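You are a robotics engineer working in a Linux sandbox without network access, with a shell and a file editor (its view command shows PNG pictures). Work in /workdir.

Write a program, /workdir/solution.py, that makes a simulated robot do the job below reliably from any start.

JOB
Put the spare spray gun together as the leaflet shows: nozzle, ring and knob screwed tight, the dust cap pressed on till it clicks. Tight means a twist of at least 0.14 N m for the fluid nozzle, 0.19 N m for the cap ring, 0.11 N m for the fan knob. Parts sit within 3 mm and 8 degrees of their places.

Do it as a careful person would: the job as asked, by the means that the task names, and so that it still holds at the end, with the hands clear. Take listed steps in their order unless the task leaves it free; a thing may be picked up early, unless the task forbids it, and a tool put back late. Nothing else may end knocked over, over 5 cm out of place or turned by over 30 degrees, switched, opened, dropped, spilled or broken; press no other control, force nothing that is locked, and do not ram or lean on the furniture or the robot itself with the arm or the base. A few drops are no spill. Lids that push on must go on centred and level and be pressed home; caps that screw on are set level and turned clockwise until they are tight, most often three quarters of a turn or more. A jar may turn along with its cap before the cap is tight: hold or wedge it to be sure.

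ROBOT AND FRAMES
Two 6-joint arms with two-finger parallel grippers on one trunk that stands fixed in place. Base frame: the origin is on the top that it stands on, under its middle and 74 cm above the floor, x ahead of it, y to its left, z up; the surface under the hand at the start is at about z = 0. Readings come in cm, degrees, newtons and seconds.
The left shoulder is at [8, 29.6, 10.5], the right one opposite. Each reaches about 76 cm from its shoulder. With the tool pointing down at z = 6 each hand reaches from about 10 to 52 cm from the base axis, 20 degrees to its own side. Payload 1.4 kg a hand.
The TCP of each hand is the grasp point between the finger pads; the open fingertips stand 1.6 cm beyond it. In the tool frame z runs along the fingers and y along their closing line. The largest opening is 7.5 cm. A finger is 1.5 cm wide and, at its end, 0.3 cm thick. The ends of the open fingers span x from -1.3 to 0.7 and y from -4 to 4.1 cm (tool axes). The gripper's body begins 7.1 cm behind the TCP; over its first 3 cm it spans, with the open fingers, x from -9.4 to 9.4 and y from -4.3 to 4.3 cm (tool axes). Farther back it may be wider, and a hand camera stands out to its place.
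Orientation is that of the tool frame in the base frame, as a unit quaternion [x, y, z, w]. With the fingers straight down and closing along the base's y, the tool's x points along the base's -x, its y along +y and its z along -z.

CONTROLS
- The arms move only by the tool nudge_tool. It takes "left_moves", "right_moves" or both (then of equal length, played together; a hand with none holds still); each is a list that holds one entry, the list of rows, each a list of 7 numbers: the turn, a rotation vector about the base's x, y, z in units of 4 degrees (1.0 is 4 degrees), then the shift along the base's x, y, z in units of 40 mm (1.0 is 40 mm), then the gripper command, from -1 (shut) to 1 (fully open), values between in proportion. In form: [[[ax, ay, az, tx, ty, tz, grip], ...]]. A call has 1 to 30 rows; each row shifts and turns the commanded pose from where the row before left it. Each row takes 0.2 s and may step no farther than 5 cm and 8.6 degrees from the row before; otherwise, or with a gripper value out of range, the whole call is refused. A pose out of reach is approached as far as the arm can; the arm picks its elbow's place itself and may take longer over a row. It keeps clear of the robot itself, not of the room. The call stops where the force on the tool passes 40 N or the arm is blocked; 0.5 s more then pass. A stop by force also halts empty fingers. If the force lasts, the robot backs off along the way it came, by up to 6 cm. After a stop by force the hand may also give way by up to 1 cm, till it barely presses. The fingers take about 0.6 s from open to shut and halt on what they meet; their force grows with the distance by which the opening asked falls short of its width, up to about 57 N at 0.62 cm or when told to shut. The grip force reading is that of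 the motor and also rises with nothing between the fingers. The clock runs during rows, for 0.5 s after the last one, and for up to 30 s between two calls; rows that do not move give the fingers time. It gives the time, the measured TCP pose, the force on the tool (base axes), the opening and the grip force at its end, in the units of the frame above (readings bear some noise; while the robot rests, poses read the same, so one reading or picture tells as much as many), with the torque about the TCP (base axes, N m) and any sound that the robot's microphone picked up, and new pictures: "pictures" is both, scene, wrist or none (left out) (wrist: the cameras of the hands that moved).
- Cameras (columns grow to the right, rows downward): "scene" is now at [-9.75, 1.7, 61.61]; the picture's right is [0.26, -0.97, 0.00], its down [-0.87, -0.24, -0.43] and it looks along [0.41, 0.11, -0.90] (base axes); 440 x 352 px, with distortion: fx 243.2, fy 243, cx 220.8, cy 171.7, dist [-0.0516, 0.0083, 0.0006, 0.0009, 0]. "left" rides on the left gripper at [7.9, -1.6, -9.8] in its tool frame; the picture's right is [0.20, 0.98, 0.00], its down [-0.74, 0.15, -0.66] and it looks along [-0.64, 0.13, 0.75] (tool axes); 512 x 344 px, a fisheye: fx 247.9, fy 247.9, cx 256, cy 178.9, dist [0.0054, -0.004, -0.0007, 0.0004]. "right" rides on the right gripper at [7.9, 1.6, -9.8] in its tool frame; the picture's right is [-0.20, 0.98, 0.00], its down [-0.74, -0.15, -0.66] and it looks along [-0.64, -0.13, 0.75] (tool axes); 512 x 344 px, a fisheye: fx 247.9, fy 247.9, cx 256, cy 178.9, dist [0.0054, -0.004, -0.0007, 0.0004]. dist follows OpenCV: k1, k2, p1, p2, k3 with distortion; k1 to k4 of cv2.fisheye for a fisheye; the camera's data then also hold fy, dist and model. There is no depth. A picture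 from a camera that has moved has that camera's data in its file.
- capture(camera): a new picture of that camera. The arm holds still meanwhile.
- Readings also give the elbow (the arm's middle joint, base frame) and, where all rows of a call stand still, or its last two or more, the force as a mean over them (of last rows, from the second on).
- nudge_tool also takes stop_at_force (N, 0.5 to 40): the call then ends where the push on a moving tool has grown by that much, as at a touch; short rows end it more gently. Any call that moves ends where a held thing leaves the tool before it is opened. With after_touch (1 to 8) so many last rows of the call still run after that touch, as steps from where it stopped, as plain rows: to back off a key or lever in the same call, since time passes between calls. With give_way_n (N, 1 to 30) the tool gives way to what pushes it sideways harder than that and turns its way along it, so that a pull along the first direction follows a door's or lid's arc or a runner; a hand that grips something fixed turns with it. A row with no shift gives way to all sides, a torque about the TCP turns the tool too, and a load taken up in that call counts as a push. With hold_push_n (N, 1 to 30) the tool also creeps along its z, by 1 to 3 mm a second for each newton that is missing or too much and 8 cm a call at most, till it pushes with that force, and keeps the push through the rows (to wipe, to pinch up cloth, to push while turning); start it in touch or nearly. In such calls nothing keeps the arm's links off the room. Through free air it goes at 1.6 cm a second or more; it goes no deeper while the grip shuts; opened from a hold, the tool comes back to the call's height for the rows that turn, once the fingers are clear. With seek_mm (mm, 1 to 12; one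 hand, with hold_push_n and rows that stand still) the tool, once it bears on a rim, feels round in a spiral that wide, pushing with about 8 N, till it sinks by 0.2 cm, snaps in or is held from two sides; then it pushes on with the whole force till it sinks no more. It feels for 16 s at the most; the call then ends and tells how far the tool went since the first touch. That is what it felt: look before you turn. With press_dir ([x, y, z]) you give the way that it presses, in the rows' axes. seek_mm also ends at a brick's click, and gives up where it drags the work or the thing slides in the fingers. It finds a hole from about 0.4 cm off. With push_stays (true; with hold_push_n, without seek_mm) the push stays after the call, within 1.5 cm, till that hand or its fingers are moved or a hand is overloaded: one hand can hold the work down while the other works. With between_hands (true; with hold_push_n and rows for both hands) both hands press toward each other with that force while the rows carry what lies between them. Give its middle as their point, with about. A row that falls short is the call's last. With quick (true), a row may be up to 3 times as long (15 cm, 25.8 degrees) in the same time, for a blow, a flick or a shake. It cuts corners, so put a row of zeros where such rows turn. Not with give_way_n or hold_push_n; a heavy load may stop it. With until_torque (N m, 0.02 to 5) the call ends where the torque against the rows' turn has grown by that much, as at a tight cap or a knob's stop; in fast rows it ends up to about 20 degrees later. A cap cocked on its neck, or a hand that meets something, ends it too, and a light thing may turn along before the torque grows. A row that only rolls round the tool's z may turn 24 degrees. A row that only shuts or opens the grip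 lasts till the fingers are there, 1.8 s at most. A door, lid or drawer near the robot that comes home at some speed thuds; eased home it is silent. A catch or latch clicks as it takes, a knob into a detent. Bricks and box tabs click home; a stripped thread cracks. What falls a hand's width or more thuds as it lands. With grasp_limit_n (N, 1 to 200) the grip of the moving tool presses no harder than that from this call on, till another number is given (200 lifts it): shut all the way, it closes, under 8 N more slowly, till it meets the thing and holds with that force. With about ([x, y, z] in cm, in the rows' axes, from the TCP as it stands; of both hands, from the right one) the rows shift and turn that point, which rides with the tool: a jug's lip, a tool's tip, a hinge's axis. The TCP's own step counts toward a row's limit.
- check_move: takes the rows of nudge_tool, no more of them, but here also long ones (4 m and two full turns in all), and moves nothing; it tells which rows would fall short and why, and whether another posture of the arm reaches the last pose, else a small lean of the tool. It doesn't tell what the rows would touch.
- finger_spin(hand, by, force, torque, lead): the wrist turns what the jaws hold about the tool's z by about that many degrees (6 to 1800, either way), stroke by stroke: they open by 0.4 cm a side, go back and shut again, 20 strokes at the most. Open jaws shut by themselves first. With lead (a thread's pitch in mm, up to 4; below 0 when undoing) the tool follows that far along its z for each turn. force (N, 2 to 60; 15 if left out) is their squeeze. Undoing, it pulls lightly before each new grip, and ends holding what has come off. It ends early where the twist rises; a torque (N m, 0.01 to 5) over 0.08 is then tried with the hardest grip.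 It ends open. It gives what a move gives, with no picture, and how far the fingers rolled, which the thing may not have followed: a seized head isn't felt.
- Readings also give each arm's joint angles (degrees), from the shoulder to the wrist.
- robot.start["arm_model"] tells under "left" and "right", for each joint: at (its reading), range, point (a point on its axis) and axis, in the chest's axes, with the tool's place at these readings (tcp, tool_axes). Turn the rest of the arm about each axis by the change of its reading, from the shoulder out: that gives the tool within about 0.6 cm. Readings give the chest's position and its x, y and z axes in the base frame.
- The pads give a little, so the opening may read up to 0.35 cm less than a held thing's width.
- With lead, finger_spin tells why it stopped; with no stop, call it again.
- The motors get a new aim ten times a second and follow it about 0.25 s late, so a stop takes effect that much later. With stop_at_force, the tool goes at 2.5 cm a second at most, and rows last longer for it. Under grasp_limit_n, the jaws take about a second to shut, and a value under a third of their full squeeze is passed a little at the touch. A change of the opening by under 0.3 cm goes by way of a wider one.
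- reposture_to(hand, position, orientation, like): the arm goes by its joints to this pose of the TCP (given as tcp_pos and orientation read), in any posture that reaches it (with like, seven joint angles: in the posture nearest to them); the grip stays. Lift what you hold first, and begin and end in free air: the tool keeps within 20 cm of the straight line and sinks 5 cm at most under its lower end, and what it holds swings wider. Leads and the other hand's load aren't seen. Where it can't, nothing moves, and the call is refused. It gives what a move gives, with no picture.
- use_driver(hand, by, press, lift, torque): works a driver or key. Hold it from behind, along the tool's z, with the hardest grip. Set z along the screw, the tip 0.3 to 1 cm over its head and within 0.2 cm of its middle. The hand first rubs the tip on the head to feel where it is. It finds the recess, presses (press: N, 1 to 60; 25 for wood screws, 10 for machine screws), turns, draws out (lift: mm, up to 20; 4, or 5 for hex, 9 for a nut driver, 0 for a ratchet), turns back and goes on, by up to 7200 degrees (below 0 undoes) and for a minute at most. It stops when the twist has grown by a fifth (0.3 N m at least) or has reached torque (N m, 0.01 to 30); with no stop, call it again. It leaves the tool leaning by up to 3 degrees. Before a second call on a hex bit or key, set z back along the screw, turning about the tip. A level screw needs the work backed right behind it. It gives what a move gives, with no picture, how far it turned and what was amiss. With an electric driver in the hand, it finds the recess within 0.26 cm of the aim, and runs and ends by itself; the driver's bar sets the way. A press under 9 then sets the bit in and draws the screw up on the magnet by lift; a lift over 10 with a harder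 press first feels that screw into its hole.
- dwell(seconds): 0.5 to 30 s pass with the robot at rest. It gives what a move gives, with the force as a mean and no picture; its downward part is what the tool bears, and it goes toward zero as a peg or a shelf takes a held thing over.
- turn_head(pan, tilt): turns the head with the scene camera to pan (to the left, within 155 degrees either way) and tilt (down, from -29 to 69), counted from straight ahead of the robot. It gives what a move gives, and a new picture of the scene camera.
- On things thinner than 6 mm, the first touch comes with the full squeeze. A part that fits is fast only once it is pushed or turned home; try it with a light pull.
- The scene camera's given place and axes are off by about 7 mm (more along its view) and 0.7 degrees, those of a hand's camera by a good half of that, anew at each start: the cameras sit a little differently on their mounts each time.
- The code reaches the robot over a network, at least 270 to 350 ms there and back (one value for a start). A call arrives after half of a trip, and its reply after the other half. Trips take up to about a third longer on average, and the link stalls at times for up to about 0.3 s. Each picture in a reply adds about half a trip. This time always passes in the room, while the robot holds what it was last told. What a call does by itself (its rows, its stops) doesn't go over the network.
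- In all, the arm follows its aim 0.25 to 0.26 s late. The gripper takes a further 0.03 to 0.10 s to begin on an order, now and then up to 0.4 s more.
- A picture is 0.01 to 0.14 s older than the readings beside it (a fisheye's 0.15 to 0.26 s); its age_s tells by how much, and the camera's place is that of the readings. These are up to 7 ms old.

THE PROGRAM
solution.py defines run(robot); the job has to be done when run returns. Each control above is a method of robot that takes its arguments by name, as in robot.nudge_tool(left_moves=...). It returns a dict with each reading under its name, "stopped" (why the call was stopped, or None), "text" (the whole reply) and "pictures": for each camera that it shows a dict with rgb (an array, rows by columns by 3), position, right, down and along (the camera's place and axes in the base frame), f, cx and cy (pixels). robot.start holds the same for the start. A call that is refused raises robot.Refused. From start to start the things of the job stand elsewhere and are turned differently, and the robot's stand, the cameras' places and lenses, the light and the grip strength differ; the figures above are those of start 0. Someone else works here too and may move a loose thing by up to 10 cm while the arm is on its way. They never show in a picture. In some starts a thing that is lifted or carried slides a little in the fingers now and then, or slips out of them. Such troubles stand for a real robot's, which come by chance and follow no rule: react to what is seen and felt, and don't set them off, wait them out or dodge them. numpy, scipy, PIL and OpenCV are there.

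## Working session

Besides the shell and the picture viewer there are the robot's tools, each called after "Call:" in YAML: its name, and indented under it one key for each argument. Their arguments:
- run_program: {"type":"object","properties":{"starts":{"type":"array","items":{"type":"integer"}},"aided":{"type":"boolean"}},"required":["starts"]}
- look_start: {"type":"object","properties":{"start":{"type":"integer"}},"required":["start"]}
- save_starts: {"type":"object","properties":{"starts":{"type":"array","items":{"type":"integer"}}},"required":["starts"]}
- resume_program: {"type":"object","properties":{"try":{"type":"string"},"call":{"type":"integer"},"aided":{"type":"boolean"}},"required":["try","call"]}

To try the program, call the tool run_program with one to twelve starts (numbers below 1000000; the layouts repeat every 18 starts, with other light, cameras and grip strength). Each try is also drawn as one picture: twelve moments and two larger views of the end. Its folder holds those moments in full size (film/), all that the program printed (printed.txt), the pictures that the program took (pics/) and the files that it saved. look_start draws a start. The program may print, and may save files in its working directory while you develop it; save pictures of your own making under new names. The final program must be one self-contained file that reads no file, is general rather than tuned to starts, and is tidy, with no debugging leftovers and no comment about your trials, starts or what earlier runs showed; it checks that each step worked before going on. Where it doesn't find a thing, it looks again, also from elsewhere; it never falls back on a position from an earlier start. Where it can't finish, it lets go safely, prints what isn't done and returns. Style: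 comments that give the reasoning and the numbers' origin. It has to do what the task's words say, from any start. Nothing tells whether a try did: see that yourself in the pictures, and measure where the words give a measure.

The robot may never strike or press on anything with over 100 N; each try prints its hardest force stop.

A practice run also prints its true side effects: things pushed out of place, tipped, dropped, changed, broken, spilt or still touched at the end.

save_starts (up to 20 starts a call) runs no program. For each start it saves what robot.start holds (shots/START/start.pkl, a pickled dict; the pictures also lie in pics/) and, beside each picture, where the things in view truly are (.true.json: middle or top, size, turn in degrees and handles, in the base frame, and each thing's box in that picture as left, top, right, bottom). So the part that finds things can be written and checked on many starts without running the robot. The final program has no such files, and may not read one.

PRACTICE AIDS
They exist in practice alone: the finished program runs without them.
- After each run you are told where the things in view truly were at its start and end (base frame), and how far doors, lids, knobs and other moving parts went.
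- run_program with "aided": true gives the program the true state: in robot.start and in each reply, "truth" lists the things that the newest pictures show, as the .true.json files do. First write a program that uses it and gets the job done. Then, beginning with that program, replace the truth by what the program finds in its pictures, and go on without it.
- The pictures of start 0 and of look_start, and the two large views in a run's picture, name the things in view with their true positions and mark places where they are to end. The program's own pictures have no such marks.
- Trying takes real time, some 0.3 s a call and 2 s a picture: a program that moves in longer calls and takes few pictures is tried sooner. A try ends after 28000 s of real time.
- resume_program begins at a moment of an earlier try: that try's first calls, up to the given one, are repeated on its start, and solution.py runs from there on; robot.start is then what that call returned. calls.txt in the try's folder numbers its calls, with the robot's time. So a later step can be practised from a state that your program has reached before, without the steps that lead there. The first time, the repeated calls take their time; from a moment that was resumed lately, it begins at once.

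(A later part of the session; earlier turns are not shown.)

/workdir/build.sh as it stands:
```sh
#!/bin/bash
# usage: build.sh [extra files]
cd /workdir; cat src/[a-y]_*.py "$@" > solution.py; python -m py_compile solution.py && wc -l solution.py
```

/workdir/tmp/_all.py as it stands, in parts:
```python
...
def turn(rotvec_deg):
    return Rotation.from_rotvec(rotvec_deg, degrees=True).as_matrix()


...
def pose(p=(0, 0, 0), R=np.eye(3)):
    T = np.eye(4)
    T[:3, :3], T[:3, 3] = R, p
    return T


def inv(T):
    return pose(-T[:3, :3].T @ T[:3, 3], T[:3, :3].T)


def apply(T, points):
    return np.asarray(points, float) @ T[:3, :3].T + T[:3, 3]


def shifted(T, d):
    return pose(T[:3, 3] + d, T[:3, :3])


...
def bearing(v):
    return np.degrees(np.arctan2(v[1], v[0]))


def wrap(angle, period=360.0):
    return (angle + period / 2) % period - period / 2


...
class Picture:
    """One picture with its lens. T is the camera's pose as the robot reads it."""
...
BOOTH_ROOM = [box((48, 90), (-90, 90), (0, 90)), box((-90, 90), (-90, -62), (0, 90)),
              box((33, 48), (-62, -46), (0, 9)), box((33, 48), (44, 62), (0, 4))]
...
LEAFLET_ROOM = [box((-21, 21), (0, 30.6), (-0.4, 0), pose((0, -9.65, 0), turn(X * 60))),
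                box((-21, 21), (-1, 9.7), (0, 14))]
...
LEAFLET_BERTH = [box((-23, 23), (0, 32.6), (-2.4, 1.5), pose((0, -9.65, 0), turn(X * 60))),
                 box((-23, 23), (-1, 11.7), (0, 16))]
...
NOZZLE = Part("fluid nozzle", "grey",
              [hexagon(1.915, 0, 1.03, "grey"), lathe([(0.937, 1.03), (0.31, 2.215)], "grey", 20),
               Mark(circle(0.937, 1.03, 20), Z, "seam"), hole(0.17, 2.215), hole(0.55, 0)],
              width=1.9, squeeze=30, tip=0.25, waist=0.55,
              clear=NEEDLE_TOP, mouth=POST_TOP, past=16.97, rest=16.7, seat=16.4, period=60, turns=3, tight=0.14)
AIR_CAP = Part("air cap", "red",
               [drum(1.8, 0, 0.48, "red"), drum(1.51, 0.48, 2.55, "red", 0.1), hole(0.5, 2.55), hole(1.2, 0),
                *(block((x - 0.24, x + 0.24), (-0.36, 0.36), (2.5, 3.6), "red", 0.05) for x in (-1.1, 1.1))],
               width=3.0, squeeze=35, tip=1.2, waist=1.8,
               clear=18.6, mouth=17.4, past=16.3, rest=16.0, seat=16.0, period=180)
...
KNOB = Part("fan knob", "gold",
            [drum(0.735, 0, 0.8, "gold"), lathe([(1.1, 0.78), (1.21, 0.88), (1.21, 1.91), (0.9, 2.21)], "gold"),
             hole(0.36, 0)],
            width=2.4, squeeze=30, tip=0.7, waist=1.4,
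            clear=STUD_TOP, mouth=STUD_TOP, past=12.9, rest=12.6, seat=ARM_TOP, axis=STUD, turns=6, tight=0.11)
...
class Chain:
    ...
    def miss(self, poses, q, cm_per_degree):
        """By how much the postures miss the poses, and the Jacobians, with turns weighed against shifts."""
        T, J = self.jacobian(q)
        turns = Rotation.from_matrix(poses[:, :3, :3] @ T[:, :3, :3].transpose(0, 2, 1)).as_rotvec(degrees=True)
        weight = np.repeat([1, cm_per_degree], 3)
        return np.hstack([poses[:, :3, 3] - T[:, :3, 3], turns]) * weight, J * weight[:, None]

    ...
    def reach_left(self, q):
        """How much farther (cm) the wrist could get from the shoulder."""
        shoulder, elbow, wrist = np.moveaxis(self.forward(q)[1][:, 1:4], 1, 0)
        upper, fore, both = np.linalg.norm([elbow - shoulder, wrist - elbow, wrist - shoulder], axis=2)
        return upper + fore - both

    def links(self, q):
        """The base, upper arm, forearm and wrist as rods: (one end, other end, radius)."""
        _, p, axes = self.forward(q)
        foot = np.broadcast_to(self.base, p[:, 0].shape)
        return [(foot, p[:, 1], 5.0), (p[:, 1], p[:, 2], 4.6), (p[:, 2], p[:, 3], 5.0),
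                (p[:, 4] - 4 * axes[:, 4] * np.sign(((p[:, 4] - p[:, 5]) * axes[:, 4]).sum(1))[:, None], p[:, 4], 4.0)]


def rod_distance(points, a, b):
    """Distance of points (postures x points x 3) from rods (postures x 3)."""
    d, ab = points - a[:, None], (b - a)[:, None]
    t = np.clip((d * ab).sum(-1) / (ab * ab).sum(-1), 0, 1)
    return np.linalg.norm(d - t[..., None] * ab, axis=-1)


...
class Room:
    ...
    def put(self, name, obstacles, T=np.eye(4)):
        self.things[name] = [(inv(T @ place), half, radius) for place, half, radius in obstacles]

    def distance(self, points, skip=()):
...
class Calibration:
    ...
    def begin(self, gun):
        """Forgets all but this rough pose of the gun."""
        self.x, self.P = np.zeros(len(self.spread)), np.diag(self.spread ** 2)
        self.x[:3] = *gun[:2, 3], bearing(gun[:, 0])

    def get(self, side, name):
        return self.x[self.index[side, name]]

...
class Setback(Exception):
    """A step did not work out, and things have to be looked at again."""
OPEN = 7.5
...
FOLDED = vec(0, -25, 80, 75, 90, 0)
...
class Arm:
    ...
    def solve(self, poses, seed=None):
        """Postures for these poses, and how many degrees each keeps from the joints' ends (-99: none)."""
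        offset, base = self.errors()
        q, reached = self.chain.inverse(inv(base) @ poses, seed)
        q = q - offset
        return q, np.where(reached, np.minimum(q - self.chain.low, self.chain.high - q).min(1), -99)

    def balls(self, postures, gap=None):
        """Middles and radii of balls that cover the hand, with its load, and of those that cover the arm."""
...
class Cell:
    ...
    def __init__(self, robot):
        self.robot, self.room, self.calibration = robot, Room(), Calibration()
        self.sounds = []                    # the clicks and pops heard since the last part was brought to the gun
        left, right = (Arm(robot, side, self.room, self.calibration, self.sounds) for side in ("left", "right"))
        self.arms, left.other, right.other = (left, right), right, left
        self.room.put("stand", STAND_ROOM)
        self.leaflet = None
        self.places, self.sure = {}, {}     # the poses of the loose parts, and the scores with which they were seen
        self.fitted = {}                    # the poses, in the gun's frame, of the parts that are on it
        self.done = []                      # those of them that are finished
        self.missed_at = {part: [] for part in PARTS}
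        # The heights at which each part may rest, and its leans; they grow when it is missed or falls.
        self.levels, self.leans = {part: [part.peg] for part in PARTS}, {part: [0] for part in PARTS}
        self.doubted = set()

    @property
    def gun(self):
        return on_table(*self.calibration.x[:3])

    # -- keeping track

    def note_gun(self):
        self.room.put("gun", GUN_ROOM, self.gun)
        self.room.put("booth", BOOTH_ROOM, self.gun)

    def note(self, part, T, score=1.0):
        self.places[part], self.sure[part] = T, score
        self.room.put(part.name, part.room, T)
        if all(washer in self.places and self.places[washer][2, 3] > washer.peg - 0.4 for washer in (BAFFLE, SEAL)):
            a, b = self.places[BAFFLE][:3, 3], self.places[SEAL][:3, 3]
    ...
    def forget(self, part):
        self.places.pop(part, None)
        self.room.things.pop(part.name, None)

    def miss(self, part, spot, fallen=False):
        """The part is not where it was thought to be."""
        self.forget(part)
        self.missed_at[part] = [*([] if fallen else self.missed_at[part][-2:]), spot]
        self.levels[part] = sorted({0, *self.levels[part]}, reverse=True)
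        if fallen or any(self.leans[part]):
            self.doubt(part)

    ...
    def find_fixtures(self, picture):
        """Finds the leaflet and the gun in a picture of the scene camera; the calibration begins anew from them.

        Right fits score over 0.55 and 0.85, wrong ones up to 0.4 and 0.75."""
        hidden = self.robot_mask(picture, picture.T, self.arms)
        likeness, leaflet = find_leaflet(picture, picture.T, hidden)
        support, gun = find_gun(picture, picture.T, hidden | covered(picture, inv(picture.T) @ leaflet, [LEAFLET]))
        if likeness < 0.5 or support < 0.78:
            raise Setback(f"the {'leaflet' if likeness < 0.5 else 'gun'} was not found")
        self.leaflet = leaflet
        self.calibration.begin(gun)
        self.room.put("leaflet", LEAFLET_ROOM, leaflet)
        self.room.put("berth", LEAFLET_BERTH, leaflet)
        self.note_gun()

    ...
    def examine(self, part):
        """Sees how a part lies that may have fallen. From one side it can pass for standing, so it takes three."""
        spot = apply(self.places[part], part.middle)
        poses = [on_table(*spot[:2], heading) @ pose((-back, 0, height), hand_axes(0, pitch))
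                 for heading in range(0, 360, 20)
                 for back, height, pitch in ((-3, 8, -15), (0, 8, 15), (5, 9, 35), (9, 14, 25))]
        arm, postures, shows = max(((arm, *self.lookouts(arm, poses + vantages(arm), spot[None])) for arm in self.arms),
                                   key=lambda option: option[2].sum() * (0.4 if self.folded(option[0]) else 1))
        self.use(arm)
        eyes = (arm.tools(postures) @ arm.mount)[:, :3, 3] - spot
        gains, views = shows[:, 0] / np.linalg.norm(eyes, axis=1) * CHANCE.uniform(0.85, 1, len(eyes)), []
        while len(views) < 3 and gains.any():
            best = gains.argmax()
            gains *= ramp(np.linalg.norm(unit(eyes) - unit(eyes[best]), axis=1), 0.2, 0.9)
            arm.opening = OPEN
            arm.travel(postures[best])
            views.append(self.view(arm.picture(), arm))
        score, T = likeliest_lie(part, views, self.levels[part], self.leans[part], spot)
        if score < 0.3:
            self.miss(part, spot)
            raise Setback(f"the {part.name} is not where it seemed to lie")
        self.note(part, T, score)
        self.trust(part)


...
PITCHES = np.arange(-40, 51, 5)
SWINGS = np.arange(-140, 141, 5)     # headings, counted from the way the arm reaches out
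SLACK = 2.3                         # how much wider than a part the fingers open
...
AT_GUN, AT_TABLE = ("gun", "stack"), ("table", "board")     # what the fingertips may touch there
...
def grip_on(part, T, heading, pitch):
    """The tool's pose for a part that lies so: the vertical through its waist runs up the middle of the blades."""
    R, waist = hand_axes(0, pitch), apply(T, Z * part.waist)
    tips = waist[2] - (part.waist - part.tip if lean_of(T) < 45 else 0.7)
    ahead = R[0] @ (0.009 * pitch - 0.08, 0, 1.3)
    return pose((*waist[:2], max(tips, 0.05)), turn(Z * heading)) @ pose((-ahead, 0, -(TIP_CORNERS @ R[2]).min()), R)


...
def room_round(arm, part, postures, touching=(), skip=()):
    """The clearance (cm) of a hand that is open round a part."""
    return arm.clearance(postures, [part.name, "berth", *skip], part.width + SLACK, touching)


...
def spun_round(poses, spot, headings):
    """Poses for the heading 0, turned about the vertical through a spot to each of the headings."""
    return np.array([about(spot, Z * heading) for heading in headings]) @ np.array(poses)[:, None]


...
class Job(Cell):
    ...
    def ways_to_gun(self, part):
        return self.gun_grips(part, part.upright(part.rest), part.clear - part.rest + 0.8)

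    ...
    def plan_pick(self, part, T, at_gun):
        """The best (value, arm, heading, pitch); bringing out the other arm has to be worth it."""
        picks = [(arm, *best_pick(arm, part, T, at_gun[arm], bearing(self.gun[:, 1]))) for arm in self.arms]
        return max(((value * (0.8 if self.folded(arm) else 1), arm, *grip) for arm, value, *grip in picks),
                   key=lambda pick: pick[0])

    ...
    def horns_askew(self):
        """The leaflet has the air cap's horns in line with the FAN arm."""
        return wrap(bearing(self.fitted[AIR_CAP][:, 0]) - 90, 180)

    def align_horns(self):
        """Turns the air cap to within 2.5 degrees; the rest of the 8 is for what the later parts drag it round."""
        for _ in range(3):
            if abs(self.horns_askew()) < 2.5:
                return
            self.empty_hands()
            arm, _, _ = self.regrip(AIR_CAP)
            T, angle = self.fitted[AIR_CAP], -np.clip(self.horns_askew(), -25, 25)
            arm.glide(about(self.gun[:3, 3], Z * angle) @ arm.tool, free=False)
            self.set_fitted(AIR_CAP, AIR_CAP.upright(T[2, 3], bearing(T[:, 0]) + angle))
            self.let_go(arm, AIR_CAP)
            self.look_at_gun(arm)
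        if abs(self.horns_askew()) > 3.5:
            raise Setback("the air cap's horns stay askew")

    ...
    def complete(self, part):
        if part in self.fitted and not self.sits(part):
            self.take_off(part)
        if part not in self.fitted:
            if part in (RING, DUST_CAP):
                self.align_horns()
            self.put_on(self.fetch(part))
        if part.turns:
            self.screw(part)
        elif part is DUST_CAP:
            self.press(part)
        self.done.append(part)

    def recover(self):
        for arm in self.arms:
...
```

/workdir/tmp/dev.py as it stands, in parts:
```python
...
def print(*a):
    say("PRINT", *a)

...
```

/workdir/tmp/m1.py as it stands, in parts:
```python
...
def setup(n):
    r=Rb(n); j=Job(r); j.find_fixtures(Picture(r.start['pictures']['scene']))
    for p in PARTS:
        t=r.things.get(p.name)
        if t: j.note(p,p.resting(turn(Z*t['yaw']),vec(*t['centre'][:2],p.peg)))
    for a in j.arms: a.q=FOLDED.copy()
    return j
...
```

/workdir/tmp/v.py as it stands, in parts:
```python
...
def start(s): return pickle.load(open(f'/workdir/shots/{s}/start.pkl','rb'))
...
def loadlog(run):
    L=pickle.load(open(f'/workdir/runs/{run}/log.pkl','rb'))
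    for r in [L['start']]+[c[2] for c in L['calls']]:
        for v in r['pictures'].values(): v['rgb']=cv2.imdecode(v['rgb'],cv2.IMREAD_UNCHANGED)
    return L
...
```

View /workdir/runs/045_start108/film.png

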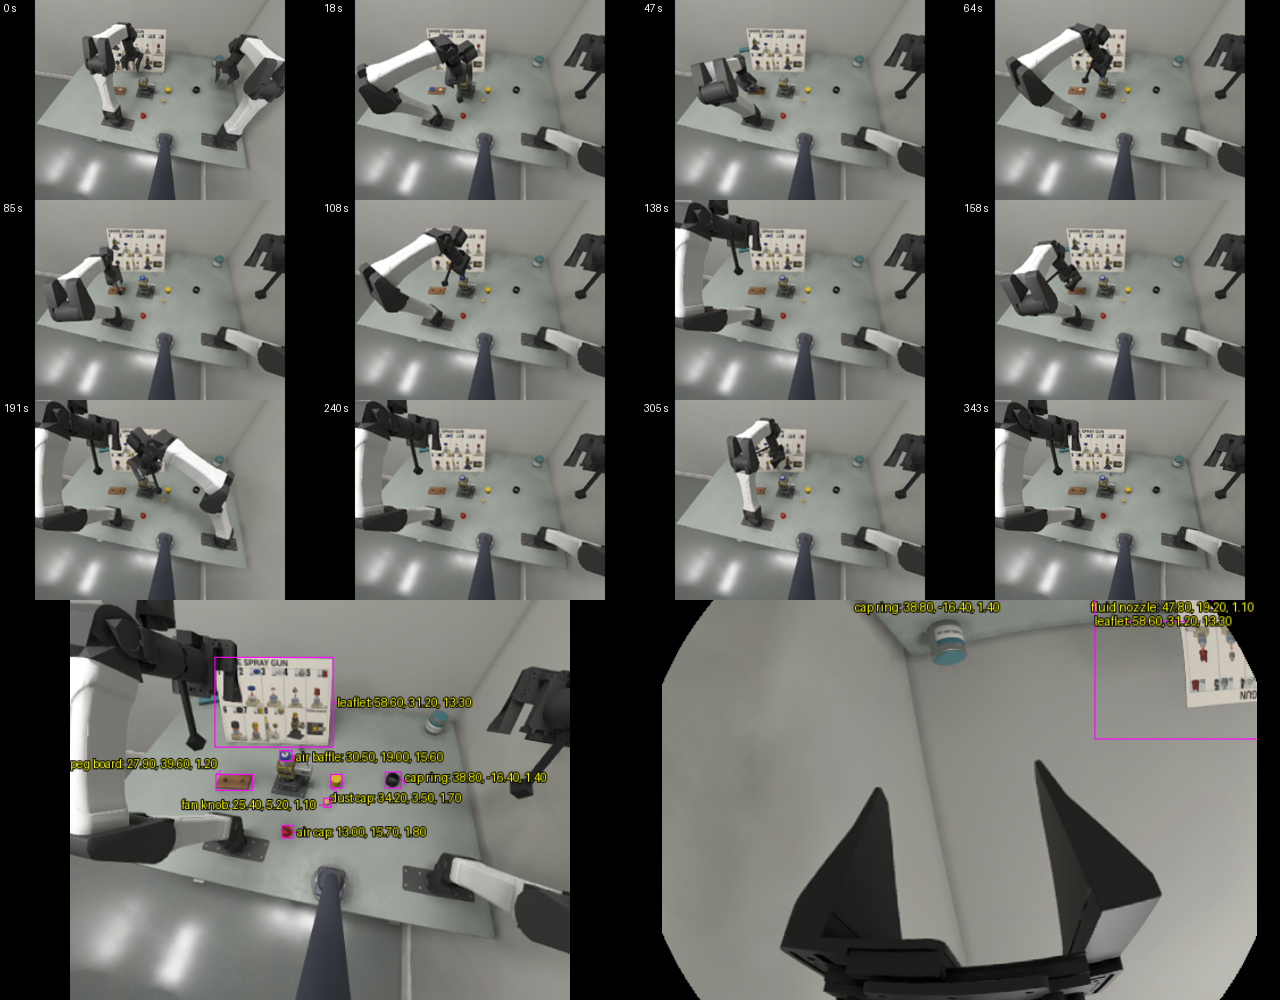

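```bash
cd /workdir/tmp; cat > m3.py <<'E'
from v import *
import re
class Rb: pass
A=[];B=[]
for d in sorted(glob.glob('/workdir/runs/04[245]_*')):
    L=loadlog(d.split('/')[-1]); r=Rb(); r.start=L['start']; j=Job(r)
    try: j.find_fixtures(Picture(r.start['pictures']['scene']))
    except Setback: continue
    th={}
    for rep in [L['start']]+[c[2] for c in L['calls']]:
        t=rep.get('truth') or []; t=t['things'] if isinstance(t,dict) else t
        for x in t: th[x['name']]=x
    g=np.array(th['cap ring']['centre'][:2]) if th['cap ring']['centre'][2]>10 else np.array(th['air baffle']['centre'][:2])
    s=[x for x in L['extra'] if x['what']=='table'][-1]; cal=s['gun'][:2,3]
    lf=np.array(th['leaflet']['centre'][:2]); e=j.leaflet[:2,3]-lf
    a=e-(cal-g); b=e-(j.gun[:2,3]-g); A.append(a);B.append(b)
    print(d[-8:],'head gun',j.gun[:2,3]-g,'cal gun',cal-g,'head leaflet',e,'yaw',round(wrap(bearing(j.leaflet[:,0])-th['leaflet']['yaw']),1),'now',a,'shifted',b)
for v in (A,B): print(np.mean(v,0),np.std(v,0))
E
python m3.py | tail -22 | cut -c1-170; sed -n '/^class Fit/,/^def slide/p' ../src/b_fit.py | head -75; grep -n "def find_leaflet" -A32 ../src/g_find.py
```

```text
start130 head gun [ 0.82 -0.38] cal gun [0.34 0.43] head leaflet [ 0.75 -0.7 ] yaw -0.5 now [ 0.41 -1.13] shifted [-0.07 -0.32]
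start131 head gun [ 0.19 -0.2 ] cal gun [-0.75  0.17] head leaflet [-0.95 -0.8 ] yaw 0.0 now [-0.2  -0.97] shifted [-1.14 -0.6 ]
start132 head gun [-0.52  0.52] cal gun [ 1.27 -0.44] head leaflet [0.25 0.55] yaw 0.5 now [-1.02  0.99] shifted [0.77 0.03]
start133 head gun [0.23 0.57] cal gun [1.26 0.21] head leaflet [-0.35  0.2 ] yaw 0.0 now [-1.61 -0.01] shifted [-0.58 -0.37]
start134 head gun [-0.72  0.48] cal gun [-1.08 -0.06] head leaflet [-0.95  0.35] yaw -0.5 now [0.13 0.41] shifted [-0.23 -0.13]
start135 head gun [-0.46 -0.54] cal gun [0.81 0.08] head leaflet [-0.45 -0.55] yaw -0.5 now [-1.26 -0.63] shifted [ 0.01 -0.01]
start136 head gun [0.28 0.29] cal gun [-0.32  0.88] head leaflet [0.1 0.1] yaw 0.0 now [ 0.42 -0.78] shifted [-0.18 -0.19]
start137 head gun [0.17 0.6 ] cal gun [0.08 0.21] head leaflet [-0.75  0.35] yaw -1.0 now [-0.83  0.14] shifted [-0.92 -0.25]
start138 head gun [1.43 0.27] cal gun [-1.17  0.11] head leaflet [ 0.95 -0.4 ] yaw -0.5 now [ 2.12 -0.51] shifted [-0.48 -0.67]
start139 head gun [ 0.14 -0.13] cal gun [ 0.48 -0.12] head leaflet [0.1 0.1] yaw 1.0 now [-0.38  0.22] shifted [-0.04  0.23]
start140 head gun [1.43 1.13] cal gun [ 0.44 -0.07] head leaflet [0.75 1.05] yaw 0.0 now [0.31 1.12] shifted [-0.68 -0.08]
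start141 head gun [1.17 0.1 ] cal gun [ 1.2  -0.04] head leaflet [ 1.9 -0.1] yaw 0.5 now [ 0.7  -0.06] shifted [ 0.73 -0.2 ]
start108 head gun [0.46 0.92] cal gun [1.12 0.34] head leaflet [0.15 0.55] yaw -2.0 now [-0.97  0.21] shifted [-0.31 -0.37]
_start11 head gun [0.49 0.35] cal gun [0.02 0.13] head leaflet [0.75 0.1 ] yaw -1.0 now [ 0.73 -0.03] shifted [ 0.26 -0.25]
start110 head gun [-0.33 -0.43] cal gun [ 0.98 -0.43] head leaflet [-0.45 -0.4 ] yaw 0.0 now [-1.43  0.03] shifted [-0.12  0.03]
start119 head gun [1.08 0.51] cal gun [-0.02  0.1 ] head leaflet [-1.25  0.1 ] yaw -1.0 now [-1.23 -0.  ] shifted [-2.33 -0.41]
start131 head gun [ 0.19 -0.2 ] cal gun [-0.81  0.26] head leaflet [-0.95 -0.8 ] yaw 0.0 now [-0.14 -1.06] shifted [-1.14 -0.6 ]
start134 head gun [-0.72  0.48] cal gun [-1.03 -0.1 ] head leaflet [-0.95  0.35] yaw -0.5 now [0.08 0.45] shifted [-0.23 -0.13]
start141 head gun [1.17 0.1 ] cal gun [ 1.14 -0.1 ] head leaflet [ 1.9 -0.1] yaw 0.5 now [ 0.76 -0.  ] shifted [ 0.73 -0.2 ]
_start34 head gun [0.61 0.79] cal gun [ 0.88 -0.07] head leaflet [0.65 1.1 ] yaw 2.0 now [-0.23  1.17] shifted [0.04 0.31]
[-0.2   0.04] [0.97 0.72]
[-0.33 -0.21] [0.8  0.26]
class Fit:
    """The pose of a shape in a picture that best lays its edges on the picture's.

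    spread: how far the pose may be from the prior (three shifts in cm, three turns in degrees).
    support: the share of the outline that lies on an edge; cov: the uncertainty that remains."""

    def __init__(self, picture, pieces, prior, spread, others=(), pivot=(0, 0, 0), start=None, reach=6):
        pivot = np.asarray(pivot, float)
        spread = np.asarray(spread, float)
        stiffness = np.linalg.inv(spread) if spread.ndim == 2 else np.diag(1 / spread ** 2)
        self.T = prior if start is None else start
        self.support, self.count, self.cov = 0.0, 0, np.linalg.inv(stiffness)
        for reach, widths in ((reach, np.geomspace(reach / 2, 1.2, 6)), (3, (1.2, 1, 0.8)), (2, (0.8, 0.7, 0.7))):
            self.contour = Contour(picture, pieces, self.T, others)
            if len(self.contour.points) < 8:
                self.support = 0.0
                return
            offsets, strengths = edges_along(picture, self.contour, reach)
            J = pixel_jacobian(picture, self.contour, self.T, pivot)
            off, step = difference(prior, self.T, pivot), np.zeros(6)
            for width in np.repeat(widths, 2):
                found, trust = match_edges(offsets, strengths, J @ step, width)
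                # Neighbouring points err alike, so each counts as if it were good to 1 px only.
                H = (J.T * trust) @ J + stiffness
                step = np.linalg.solve(H, J.T @ (trust * found) - stiffness @ off)
            self.T = moved(self.T, step, pivot)
        self.support, self.count, self.cov = float(np.mean(np.minimum(trust / 0.5, 1))), len(trust), np.linalg.inv(H)

    @property
    def evidence(self):
        """Points on an edge speak for a pose, and points off one twice as much against it."""
        return self.count * (self.support - 2 / 3)


def slide_to_edges(picture, pieces, T, others=(), reach=24, likeness=None):
39:def find_leaflet(picture, camera, hidden):
40-    """How well the leaflet's print correlates at its best, and its pose there. hidden marks the robot's pixels."""
41-    shade = np.array([["#+.".index(c) for c in row] for row in LEAFLET_PRINT], np.float32)
42-    row, column = np.indices(shade.shape)
43-    up = 30.4 - 1.5 * (row + 0.5)
44-    face = np.stack([column - 20.5, -9.65 + 0.5 * up, 0.866 * up], -1)
45-    view = inv(camera)
46-
47-    def scores(places, blur, stride):
48-        grey = cv2.GaussianBlur(picture.rgb.mean(-1), (0, 0), blur)
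49-        model = cv2.GaussianBlur(shade, (0, 0), blur / 3)[::stride, ::2].ravel()
50-        pixels = picture.project(apply(view, placed_points(face[::stride, ::2].reshape(-1, 3), places)))
51-        u, v = np.moveaxis(np.clip(np.rint(pixels), 0, picture.size - 1).astype(int), -1, 0)
52-        seen = picture.inside(pixels, 0) & ~hidden[v, u]
53-        n = seen.sum(1, keepdims=True) + 1e-6
54-        a, b = ((w - (w * seen).sum(1, keepdims=True) / n) * seen for w in (grey[v, u], model))
55-        return (a * b).sum(1) / np.sqrt((a * a).sum(1) * (b * b).sum(1) + 1e-6) * (n[:, 0] / len(model)) ** 0.3
56-
57-    places = grid((30, 80, 2.0), (-50, 60, 2.0), (-150, -20, 6.0))
58-    coarse = np.concatenate([scores(chunk, 3.5, 2) for chunk in np.array_split(places, 20)])
59-    best = (-1, None)
60-    for place in places[np.argsort(-coarse)[:8]]:
61-        for step, blur in ((1, 2.2), (0.5, 1.2), (0.25, 1.2)):
62-            near = place + grid((-2, 3), (-2, 3), (-2, 3)) * vec(1, 1, 2) * step
63-            score = scores(near, blur, 1)
64-            place = near[score.argmax()]
65-        best = max(best, (score.max(), place), key=lambda found: found[0])
66-    return best[0], on_table(*best[1])
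67-
68-
69-def find_gun(picture, camera, hidden):
70-    """The support of the gun's outline, and its pose. It is sought wherever brass stands on a dark foot."""
71-    view, likeness = inv(camera), {name: image * ~hidden for name, image in gun_colours(picture).items()}
```

```bash
cd /workdir; cat > tmp/e1.py <<'E'
import sys; sys.path.insert(0,'/workdir/tmp'); from ed import *
sub('i_', '''        self.leaflet = None
''', '''        self.leaflet_from_gun = None        # the leaflet's pose, with its place counted from the gun's
        self.leeway = 0.0                   # by how much (cm) a hand may cut into the leaflet's place, as it was seen
''')
sub('i_', '''    # -- keeping track

''', '''    @property
    def leaflet(self):
        """The head's camera errs much alike on the gun and on the leaflet, so what corrects one corrects the other."""
        return shifted(self.leaflet_from_gun, self.gun[:3, 3])

    # -- keeping track

''')
sub('i_', '''        self.room.put("booth", BOOTH_ROOM, self.gun)
''', '''        self.room.put("booth", BOOTH_ROOM, self.gun)
        self.room.put("leaflet", LEAFLET_ROOM, self.leaflet @ pose(Y * self.leeway))
        self.room.put("berth", LEAFLET_BERTH, self.leaflet)
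''')
sub('i_', '''        self.leaflet = leaflet
        self.calibration.begin(gun)
        self.room.put("leaflet", LEAFLET_ROOM, leaflet)
        self.room.put("berth", LEAFLET_BERTH, leaflet)
''', '''        self.leaflet_from_gun = shifted(leaflet, -gun[:3, 3])
        self.calibration.begin(gun)
''')
sub('k_', '''            self.miss(part, spot)
            raise Setback(f"the {part.name} seems to lie where no hand can grip it")
''', '''            # The leaflet is placed to 2 cm only, and would at worst be nudged by as much.
            self.leeway = min(self.leeway + 0.7, 2.1)
            self.note_gun()
            self.miss(part, spot)
            raise Setback(f"the {part.name} seems to lie where no hand can grip it")
''')
sub('k_', '''        self.done.append(part)
''', '''        self.done.append(part)
        self.leeway = 0.0
''')
E
python tmp/e1.py; cd tmp; cat > m4.py <<'E'
sys_argv=__import__('sys').argv; sys_argv[1:]=['0']
from m1 import *
for n,p,spot in ((11,KNOB,(11.5,-26.7)),(16,NOZZLE,(15,29)),(1,NOZZLE,(11.5,31)),(11,KNOB,(13,-28))):
  j=setup(n); j.forget(p); T=pose((*spot,0),turn(Z*21))
  print(spot,'plan',j.plan_pick(p,T,j.ways_to_gun(p))[0])
  for arm in j.arms:
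    s=apply(T,Z*p.waist); H=bearing(s-arm.chain.base)+SWINGS
    P=spun_round([grip_on(p,T,0,k) for k in PITCHES],s,H).reshape(-1,4,4)
    M=[]
    for lift in (0,4):
        q,room=arm.solve(pose(lift*Z)@P)
        M.append([room-1.5,room_round(arm,p,q,AT_TABLE)-.3,arm.chain.reach_left(q)-2])
    M=np.min(M,0); ok=(M[0]>0)&(M[2]>0)
    idx=np.argsort(-np.where(ok,M[1],-99))[:4]
    print('  ',arm.side,ok.sum(),[(int(PITCHES[i//len(H)]),round(H[i%len(H)]),round(float(M[1][i]),1)) for i in idx if ok[i]])
    if ok.any():
        i=idx[0]; q,_=arm.solve(P[i]); (hand,hr),(ar,rr)=arm.balls(q,p.width+SLACK)
        pts,rad=np.vstack([hand[0],ar[0]]),np.r_[hr,rr]
        print('     ',{k:round(float((j.room.distance(pts,[m for m in j.room.things if m!=k]+['table'])-rad)[:len(hr)].min()),1) for k in ('gun','stand')},
          'own',[round(float((rod_distance(hand,a,b)-hr-r).min()),1) for a,b,r in arm.chain.links(q)[:2]],
          'other',[(round(float(D.min()),1),np.unravel_index(D.argmin(),D.shape)[1].item()) for m,r in arm.other.balls(FOLDED[None],OPEN) for D in [cdist(pts,m[0])-r-rad[:,None]]])
E
python m4.py
```

```text
(11.5, -26.7) plan 0.0
   left 78 [(-40, 36, -1.1), (50, -134, -1.4), (50, -139, -1.4), (50, -129, -1.6)]
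      {'gun': 10.7, 'stand': -0.6} own [40.8, 20.4] other [(13.2, 0), (0.7, 1)]
   right 671 [(-40, -4, -1.9), (-20, -9, -1.9), (-25, -9, -1.9), (-30, -9, -2.0)]
      {'gun': 19.5, 'stand': 0.5} own [-0.8, -1.6] other [(48.1, 23), (48.0, 1)]
(15, 29) plan 2.0204950686998994e-08
   left 810 [(-30, 44, 0.6), (-35, 44, 0.6), (-25, 44, 0.5), (-35, 49, 0.5)]
      {'gun': 7.4, 'stand': 2.8} own [1.6, 1.0] other [(52.0, 22), (49.9, 1)]
   right 47 [(50, 126, -1.8), (50, 121, -2.0), (50, 116, -2.2), (50, 111, -2.5)]
      {'gun': 1.0, 'stand': 2.6} own [40.5, 22.1] other [(11.2, 50), (0.0, 1)]
(11.5, 31) plan 0.0
   left 650 [(-15, 45, -2.3), (-10, 40, -2.4), (-40, 45, -2.4), (-20, 50, -2.5)]
      {'gun': 19.0, 'stand': -0.7} own [-1.3, -2.0] other [(49.4, 50), (46.4, 9)]
   right 35 [(50, 125, -5.3), (50, 120, -5.6), (50, 115, -5.8), (50, 110, -6.0)]
      {'gun': 6.8, 'stand': -0.9} own [41.1, 22.3] other [(9.9, 50), (-3.4, 1)]
(13, -28) plan 0.0
   left 62 [(50, -133, -2.0), (50, -128, -2.2), (50, -123, -2.5), (50, -118, -2.7)]
      {'gun': 12.1, 'stand': 0.6} own [40.2, 21.8] other [(10.3, 50), (-0.2, 1)]
   right 723 [(-40, -24, -1.2), (-35, -24, -1.2), (-40, -19, -1.2), (-20, -24, -1.2)]
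      {'gun': 22.4, 'stand': 1.3} own [-0.1, -0.7] other [(51.2, 23), (50.0, 0)]
```

```bash
cd /workdir; cat > tmp/e1.py <<'E'
import sys; sys.path.insert(0,'/workdir/tmp'); from ed import *
sub('k_', '''            # The leaflet is placed to 2 cm only, and would at worst be nudged by as much.
            self.leeway = min(self.leeway + 0.7, 2.1)
            self.note_gun()
''', '''            if apply(inv(self.leaflet), spot)[1] > -20:
                # Within 10 cm of the leaflet's foot: that is placed to 2 cm only, and would at worst be nudged as far.
                self.leeway = min(self.leeway + 0.7, 2.1)
                self.note_gun()
''')
sub('k_', '''        """The leaflet has the air cap's horns in line with the FAN arm."""
        return wrap(bearing(self.fitted[AIR_CAP][:, 0]) - 90, 180)
''', '''        """The leaflet has the air cap's horns in line with the FAN arm, at 90 degrees.

        The dust cap tends to roll it anticlockwise as it slides on, so the aim is one degree short of that."""
        return wrap(bearing(self.fitted[AIR_CAP][:, 0]) - 89, 180)
''')
sub('k_', 'to within 2.5 degrees; the rest', 'to within 2 degrees; the rest')
sub('k_', 'if abs(self.horns_askew()) < 2.5:', 'if abs(self.horns_askew()) < 2:')
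E
python tmp/e1.py; awk 'length>120{print FILENAME": "FNR}' src/*.py; ./build.sh tmp/dev.py
```

```text
2574 solution.py
```

Call:
run_program:
  starts: [108,142,143,144,145,146,147,148,149,150,151,162]
  aided: true

```text
start 108: the program ran to its end; ended at 1224 s after 498 calls; force stops 0; side effects: none; picture: runs/046_start108/film.png
truly, at the start (base frame, cm): air baffle middle [27.6, 42.6, 2.2], turned -83.0 degrees; nozzle seal middle [28.4, 36.5, 2.0], turned -83.0 degrees; air cap middle [13.0, 15.7, 1.8], turned -116.0 degrees; fluid nozzle middle [39.0, 17.0, 1.1], turned -32.0 degrees; cap ring middle [38.8, -16.4, 1.4], turned 117.0 degrees; dust cap middle [34.2, 3.5, 1.7], turned 67.0 degrees; fan knob middle [25.4, 5.2, 1.1], turned -107.0 degrees; leaflet middle [58.6, 31.2, 13.3], turned -83.0 degrees; peg board middle [28.0, 39.6, 1.2], turned -83.0 degrees; sealed lacquer tin middle [70.5, -34.0, 3.9], turned -130.0 degrees
truly, at the end (base frame, cm): cap ring middle [30.5, 19.0, 15.4], turned 152.0 degrees; dust cap middle [30.5, 19.0, 18.6], turned 21.0 degrees; fan knob middle [30.5, 12.4, 13.1], turned -97.0 degrees; peg board middle [28.0, 39.6, 1.2], turned -83.0 degrees; leaflet middle [58.6, 31.2, 13.3], turned -83.0 degrees
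time 1223.3 calls 498

start 142: the program ran to its end; ended at 1018 s after 419 calls; force stops 0; side effects: none; picture: runs/046_start142/film.png
truly, at the start (base frame, cm): air baffle middle [31.3, 46.8, 2.2], turned -89.0 degrees; nozzle seal middle [31.4, 40.6, 2.0], turned -89.0 degrees; air cap middle [25.3, 3.4, 1.8], turned 55.0 degrees; fluid nozzle middle [22.3, 30.3, 1.1], turned -130.0 degrees; cap ring middle [21.3, -15.4, 1.4], turned -179.0 degrees; dust cap middle [37.6, 9.6, 1.7], turned 38.0 degrees; fan knob middle [45.8, 6.6, 1.1], turned 12.0 degrees; leaflet middle [57.1, 31.9, 13.3], turned -93.0 degrees; peg board middle [31.4, 43.8, 1.2], turned -89.0 degrees; sealed lacquer tin middle [70.5, -34.0, 3.9], turned -130.0 degrees
truly, at the end (base frame, cm): cap ring middle [30.5, 19.0, 15.4], turned -153.0 degrees; dust cap middle [30.5, 19.0, 18.6], turned 12.0 degrees; fan knob middle [30.5, 12.4, 13.1], turned 19.0 degrees; peg board middle [31.4, 43.8, 1.2], turned -89.0 degrees; leaflet middle [57.1, 31.9, 13.3], turned -93.0 degrees
time 1017.6 calls 419

start 143: the program ran to its end; ended at 1067 s after 472 calls; force stops 0; side effects: none; picture: runs/046_start143/film.png
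truly, at the start (base frame, cm): air baffle middle [14.4, -6.9, 2.2], turned -69.0 degrees; nozzle seal middle [16.6, -12.7, 2.0], turned -69.0 degrees; air cap middle [46.6, -47.8, 1.8], turned -100.0 degrees; fluid nozzle middle [48.0, -14.3, 1.1], turned -151.0 degrees; cap ring middle [43.6, -34.7, 1.4], turned -113.0 degrees; dust cap middle [52.1, -35.9, 1.7], turned 129.0 degrees; fan knob middle [35.0, -32.5, 1.1], turned 115.0 degrees; painted swatch middle [28.6, 44.2, 0.9], turned -20.0 degrees; peg board middle [15.5, -9.7, 1.2], turned -69.0 degrees; leaflet middle [60.3, 0.2, 13.3], turned -51.0 degrees
truly, at the end (base frame, cm): fluid nozzle middle [36.4, -21.6, 17.5], turned -162.0 degrees; cap ring middle [36.4, -21.6, 15.4], turned -171.0 degrees; dust cap middle [36.4, -21.6, 18.6], turned 142.0 degrees; fan knob middle [41.1, -26.2, 13.1], turned 147.0 degrees; painted swatch middle [28.6, 44.2, 0.9], turned -20.0 degrees; peg board middle [15.4, -9.7, 1.2], turned -69.0 degrees
time 1066.4 calls 472

start 144: the program ran to its end; ended at 1102 s after 461 calls; force stops 0; side effects: none; picture: runs/046_start144/film.png
truly, at the start (base frame, cm): air baffle middle [27.6, 42.6, 2.2], turned -83.0 degrees; nozzle seal middle [28.4, 36.5, 2.0], turned -83.0 degrees; air cap middle [13.0, 15.7, 1.8], turned -116.0 degrees; fluid nozzle middle [39.0, 17.0, 1.1], turned -32.0 degrees; cap ring middle [38.8, -16.4, 1.4], turned 117.0 degrees; dust cap middle [34.2, 3.5, 1.7], turned 67.0 degrees; fan knob middle [25.4, 5.2, 1.1], turned -107.0 degrees; leaflet middle [58.6, 31.2, 13.3], turned -83.0 degrees; peg board middle [28.0, 39.6, 1.2], turned -83.0 degrees; sealed lacquer tin middle [70.5, -34.0, 3.9], turned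 -130.0 degrees
truly, at the end (base frame, cm): cap ring middle [30.5, 19.0, 15.4], turned 148.0 degrees; dust cap middle [30.5, 19.0, 18.6], turned 27.0 degrees; fan knob middle [30.5, 12.4, 13.1], turned -97.0 degrees; peg board middle [27.9, 39.6, 1.2], turned -83.0 degrees; leaflet middle [58.6, 31.2, 13.3], turned -83.0 degrees
time 1101.6 calls 461

start 145: the program ran to its end; ended at 1063 s after 434 calls; force stops 0; side effects: none; picture: runs/046_start145/film.png
truly, at the start (base frame, cm): air baffle middle [29.5, 30.0, 2.2], turned -59.0 degrees; nozzle seal middle [32.8, 24.7, 2.0], turned -59.0 degrees; air cap middle [27.6, -23.4, 1.8], turned -117.0 degrees; fluid nozzle middle [21.2, 32.0, 1.1], turned 136.0 degrees; cap ring middle [41.8, 4.2, 1.4], turned -16.0 degrees; dust cap middle [11.6, -11.5, 1.7], turned 149.0 degrees; fan knob middle [44.7, 22.4, 1.1], turned -168.0 degrees; peg board middle [31.1, 27.4, 1.2], turned -59.0 degrees; leaflet middle [61.0, 13.1, 13.3], turned -87.0 degrees; sealed lacquer tin middle [70.5, -44.0, 3.9], turned -130.0 degrees
truly, at the end (base frame, cm): cap ring middle [30.5, 9.0, 15.4], turned 40.0 degrees; dust cap middle [30.5, 9.0, 18.6], turned -168.0 degrees; fan knob middle [30.5, 2.4, 13.1], turned 115.0 degrees; peg board middle [31.1, 27.5, 1.2], turned -59.0 degrees; leaflet middle [61.0, 13.1, 13.3], turned -87.0 degrees
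time 1062.6 calls 434

start 146: the program ran to its end; ended at 1143 s after 459 calls; force stops 0; side effects: none; picture: runs/046_start146/film.png
truly, at the start (base frame, cm): air baffle middle [26.6, 21.1, 2.2], turned -90.0 degrees; nozzle seal middle [26.6, 14.9, 2.0], turned -90.0 degrees; air cap middle [20.2, 6.2, 1.8], turned 96.0 degrees; fluid nozzle middle [40.3, 1.3, 1.1], turned 143.0 degrees; cap ring middle [35.7, -15.1, 1.4], turned -46.0 degrees; dust cap middle [42.0, -33.6, 1.7], turned 75.0 degrees; fan knob middle [40.2, 11.3, 1.1], turned -102.0 degrees; peg board middle [26.6, 18.1, 1.2], turned -90.0 degrees; leaflet middle [61.2, -6.1, 13.3], turned -104.0 degrees; sealed lacquer tin middle [70.5, -49.0, 3.9], turned -130.0 degrees; painted swatch middle [71.5, 56.0, 0.9], turned -65.0 degrees
truly, at the end (base frame, cm): air baffle middle [30.6, 4.0, 15.6], turned -79.0 degrees; nozzle seal middle [30.5, 4.0, 16.2], turned -102.0 degrees; air cap middle [30.5, 4.0, 17.8], turned 88.0 degrees; fluid nozzle middle [30.5, 4.0, 17.5], turned 57.0 degrees; cap ring middle [30.5, 4.0, 15.4], turned -8.0 degrees; dust cap middle [30.5, 4.0, 18.6], turned 154.0 degrees; fan knob middle [30.5, -2.6, 13.1], turned -139.0 degrees; peg board middle [26.6, 18.1, 1.2], turned -90.0 degrees
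time 1143.3 calls 459

start 147: the program ran to its end; ended at 1117 s after 481 calls; force stops 0; side effects: none; picture: runs/046_start147/film.png
truly, at the start (base frame, cm): air baffle middle [12.3, -2.6, 2.2], turned -29.0 degrees; nozzle seal middle [17.8, -5.6, 2.0], turned -29.0 degrees; air cap middle [32.7, -5.4, 1.8], turned -88.0 degrees; fluid nozzle middle [10.7, 5.4, 1.1], turned 166.0 degrees; cap ring middle [23.9, -31.1, 1.4], turned -168.0 degrees; dust cap middle [36.9, -29.8, 1.7], turned -42.0 degrees; fan knob middle [39.6, -24.7, 1.1], turned 21.0 degrees; painted swatch middle [21.6, 51.3, 0.9], turned -20.0 degrees; leaflet middle [51.6, 1.2, 13.3], turned -41.0 degrees; peg board middle [15.0, -4.1, 1.2], turned -29.0 degrees
truly, at the end (base frame, cm): air baffle middle [29.3, -14.5, 15.6], turned -114.0 degrees; air cap middle [29.3, -14.5, 17.8], turned -46.0 degrees; cap ring middle [29.3, -14.5, 15.4], turned -96.0 degrees; dust cap middle [29.3, -14.5, 18.6], turned -43.0 degrees; fan knob middle [34.0, -19.2, 13.1], turned 15.0 degrees; leaflet middle [51.6, 1.2, 13.3], turned -41.0 degrees; peg board middle [15.1, -4.2, 1.2], turned -29.0 degrees
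time 1116.8 calls 481

start 148: the program ran to its end; ended at 1001 s after 415 calls; force stops 0; side effects: none; picture: runs/046_start148/film.png
truly, at the start (base frame, cm): air baffle middle [32.2, 31.1, 2.2], turned -89.0 degrees; nozzle seal middle [32.2, 24.9, 2.0], turned -89.0 degrees; air cap middle [12.6, 0.4, 1.8], turned 71.0 degrees; fluid nozzle middle [40.9, 20.9, 1.1], turned 35.0 degrees; cap ring middle [25.8, -16.6, 1.4], turned 174.0 degrees; dust cap middle [40.9, 8.1, 1.7], turned -42.0 degrees; fan knob middle [40.4, -20.3, 1.1], turned -112.0 degrees; peg board middle [32.2, 28.1, 1.2], turned -89.0 degrees; leaflet middle [58.0, -6.8, 13.3], turned -84.0 degrees; sealed lacquer tin middle [70.5, -49.0, 3.9], turned -130.0 degrees; painted swatch middle [71.5, 56.0, 0.9], turned -65.0 degrees
truly, at the end (base frame, cm): cap ring middle [30.5, 4.0, 15.4], turned -157.0 degrees; dust cap middle [30.5, 4.0, 18.6], turned 32.0 degrees; fan knob middle [30.5, -2.6, 13.1], turned -34.0 degrees; peg board middle [32.2, 28.1, 1.2], turned -89.0 degrees
time 1000.6 calls 415

start 149: the program ran to its end; ended at 1292 s after 518 calls; force stops 0; side effects: none; picture: runs/046_start149/film.png
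truly, at the start (base frame, cm): air baffle middle [20.1, 42.3, 2.2], turned -62.0 degrees; nozzle seal middle [23.0, 36.8, 2.0], turned -62.0 degrees; air cap middle [21.2, 9.9, 1.8], turned 95.0 degrees; fluid nozzle middle [34.0, 31.3, 1.1], turned 8.0 degrees; cap ring middle [31.7, 6.7, 1.4], turned -112.0 degrees; dust cap middle [55.2, -1.7, 1.7], turned -13.0 degrees; fan knob middle [18.7, 17.6, 1.1], turned 83.0 degrees; peg board middle [21.5, 39.7, 1.2], turned -62.0 degrees; leaflet middle [57.2, 27.8, 13.3], turned -76.0 degrees; sealed lacquer tin middle [70.5, -34.0, 3.9], turned -130.0 degrees
truly, at the end (base frame, cm): cap ring middle [30.5, 19.0, 15.4], turned -176.0 degrees; dust cap middle [30.5, 19.0, 18.6], turned -13.0 degrees; fan knob middle [30.5, 12.4, 13.1], turned 113.0 degrees; peg board middle [21.5, 39.7, 1.2], turned -62.0 degrees; leaflet middle [57.2, 27.8, 13.3], turned -76.0 degrees
time 1292.1 calls 518

start 150: the program ran to its end; ended at 1172 s after 490 calls; force stops 0; side effects: none; picture: runs/046_start150/film.png
truly, at the start (base frame, cm): air baffle middle [33.5, 45.9, 2.2], turned -91.0 degrees; nozzle seal middle [33.4, 39.7, 2.0], turned -91.0 degrees; air cap middle [31.3, -18.2, 1.8], turned -149.0 degrees; fluid nozzle middle [13.5, 43.5, 1.1], turned 129.0 degrees; cap ring middle [24.1, 28.6, 1.4], turned -65.0 degrees; dust cap middle [13.5, -7.0, 1.7], turned 29.0 degrees; fan knob middle [28.3, 3.4, 1.1], turned 75.0 degrees; peg board middle [33.5, 42.9, 1.2], turned -91.0 degrees; sealed lacquer tin middle [70.5, -34.0, 3.9], turned -130.0 degrees; leaflet middle [55.5, 7.7, 13.3], turned -86.0 degrees
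truly, at the end (base frame, cm): cap ring middle [30.5, 19.0, 15.4], turned -40.0 degrees; dust cap middle [30.5, 19.0, 18.6], turned 82.0 degrees; fan knob middle [30.5, 12.4, 13.1], turned 59.0 degrees; peg board middle [33.5, 42.9, 1.2], turned -91.0 degrees
time 1172.2 calls 490

start 151: the program ran to its end; ended at 1036 s after 420 calls; force stops 0; side effects: none; picture: runs/046_start151/film.png
truly, at the start (base frame, cm): air baffle middle [26.2, 27.3, 2.2], turned -81.0 degrees; nozzle seal middle [27.1, 21.2, 2.0], turned -81.0 degrees; air cap middle [42.2, -31.4, 1.8], turned -123.0 degrees; fluid nozzle middle [38.1, 12.1, 1.1], turned -83.0 degrees; cap ring middle [23.7, -19.7, 1.4], turned 97.0 degrees; dust cap middle [15.4, -8.4, 1.7], turned 4.0 degrees; fan knob middle [31.1, -29.7, 1.1], turned 82.0 degrees; peg board middle [26.6, 24.3, 1.2], turned -81.0 degrees; leaflet middle [54.1, 5.8, 13.3], turned -87.0 degrees; sealed lacquer tin middle [65.5, -49.0, 3.9], turned -130.0 degrees; painted swatch middle [66.5, 56.0, 0.9], turned -65.0 degrees
truly, at the end (base frame, cm): cap ring middle [25.5, 4.0, 15.4], turned 171.0 degrees; dust cap middle [25.5, 4.0, 18.6], turned 21.0 degrees; fan knob middle [25.5, -2.6, 13.1], turned 169.0 degrees; peg board middle [26.6, 24.3, 1.2], turned -82.0 degrees
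time 1035.6 calls 420

start 162: the program ran to its end; ended at 1223 s after 544 calls; force stops 0; side effects: none; picture: runs/046_start162/film.png
truly, at the start (base frame, cm): air baffle middle [27.6, 42.6, 2.2], turned -83.0 degrees; nozzle seal middle [28.4, 36.5, 2.0], turned -83.0 degrees; air cap middle [13.0, 15.7, 1.8], turned -116.0 degrees; fluid nozzle middle [39.0, 17.0, 1.1], turned -32.0 degrees; cap ring middle [38.8, -16.4, 1.4], turned 117.0 degrees; dust cap middle [34.2, 3.5, 1.7], turned 67.0 degrees; fan knob middle [25.4, 5.2, 1.1], turned -107.0 degrees; leaflet middle [58.6, 31.2, 13.3], turned -83.0 degrees; peg board middle [28.0, 39.6, 1.2], turned -83.0 degrees; sealed lacquer tin middle [70.5, -34.0, 3.9], turned -130.0 degrees
truly, at the end (base frame, cm): cap ring middle [30.5, 19.0, 15.4], turned 141.0 degrees; dust cap middle [30.5, 19.0, 18.6], turned 36.0 degrees; fan knob middle [30.5, 12.4, 13.1], turned -96.0 degrees; peg board middle [27.9, 39.6, 1.2], turned -83.0 degrees; leaflet middle [58.6, 31.2, 13.3], turned -83.0 degrees
time 1222.5 calls 544
```

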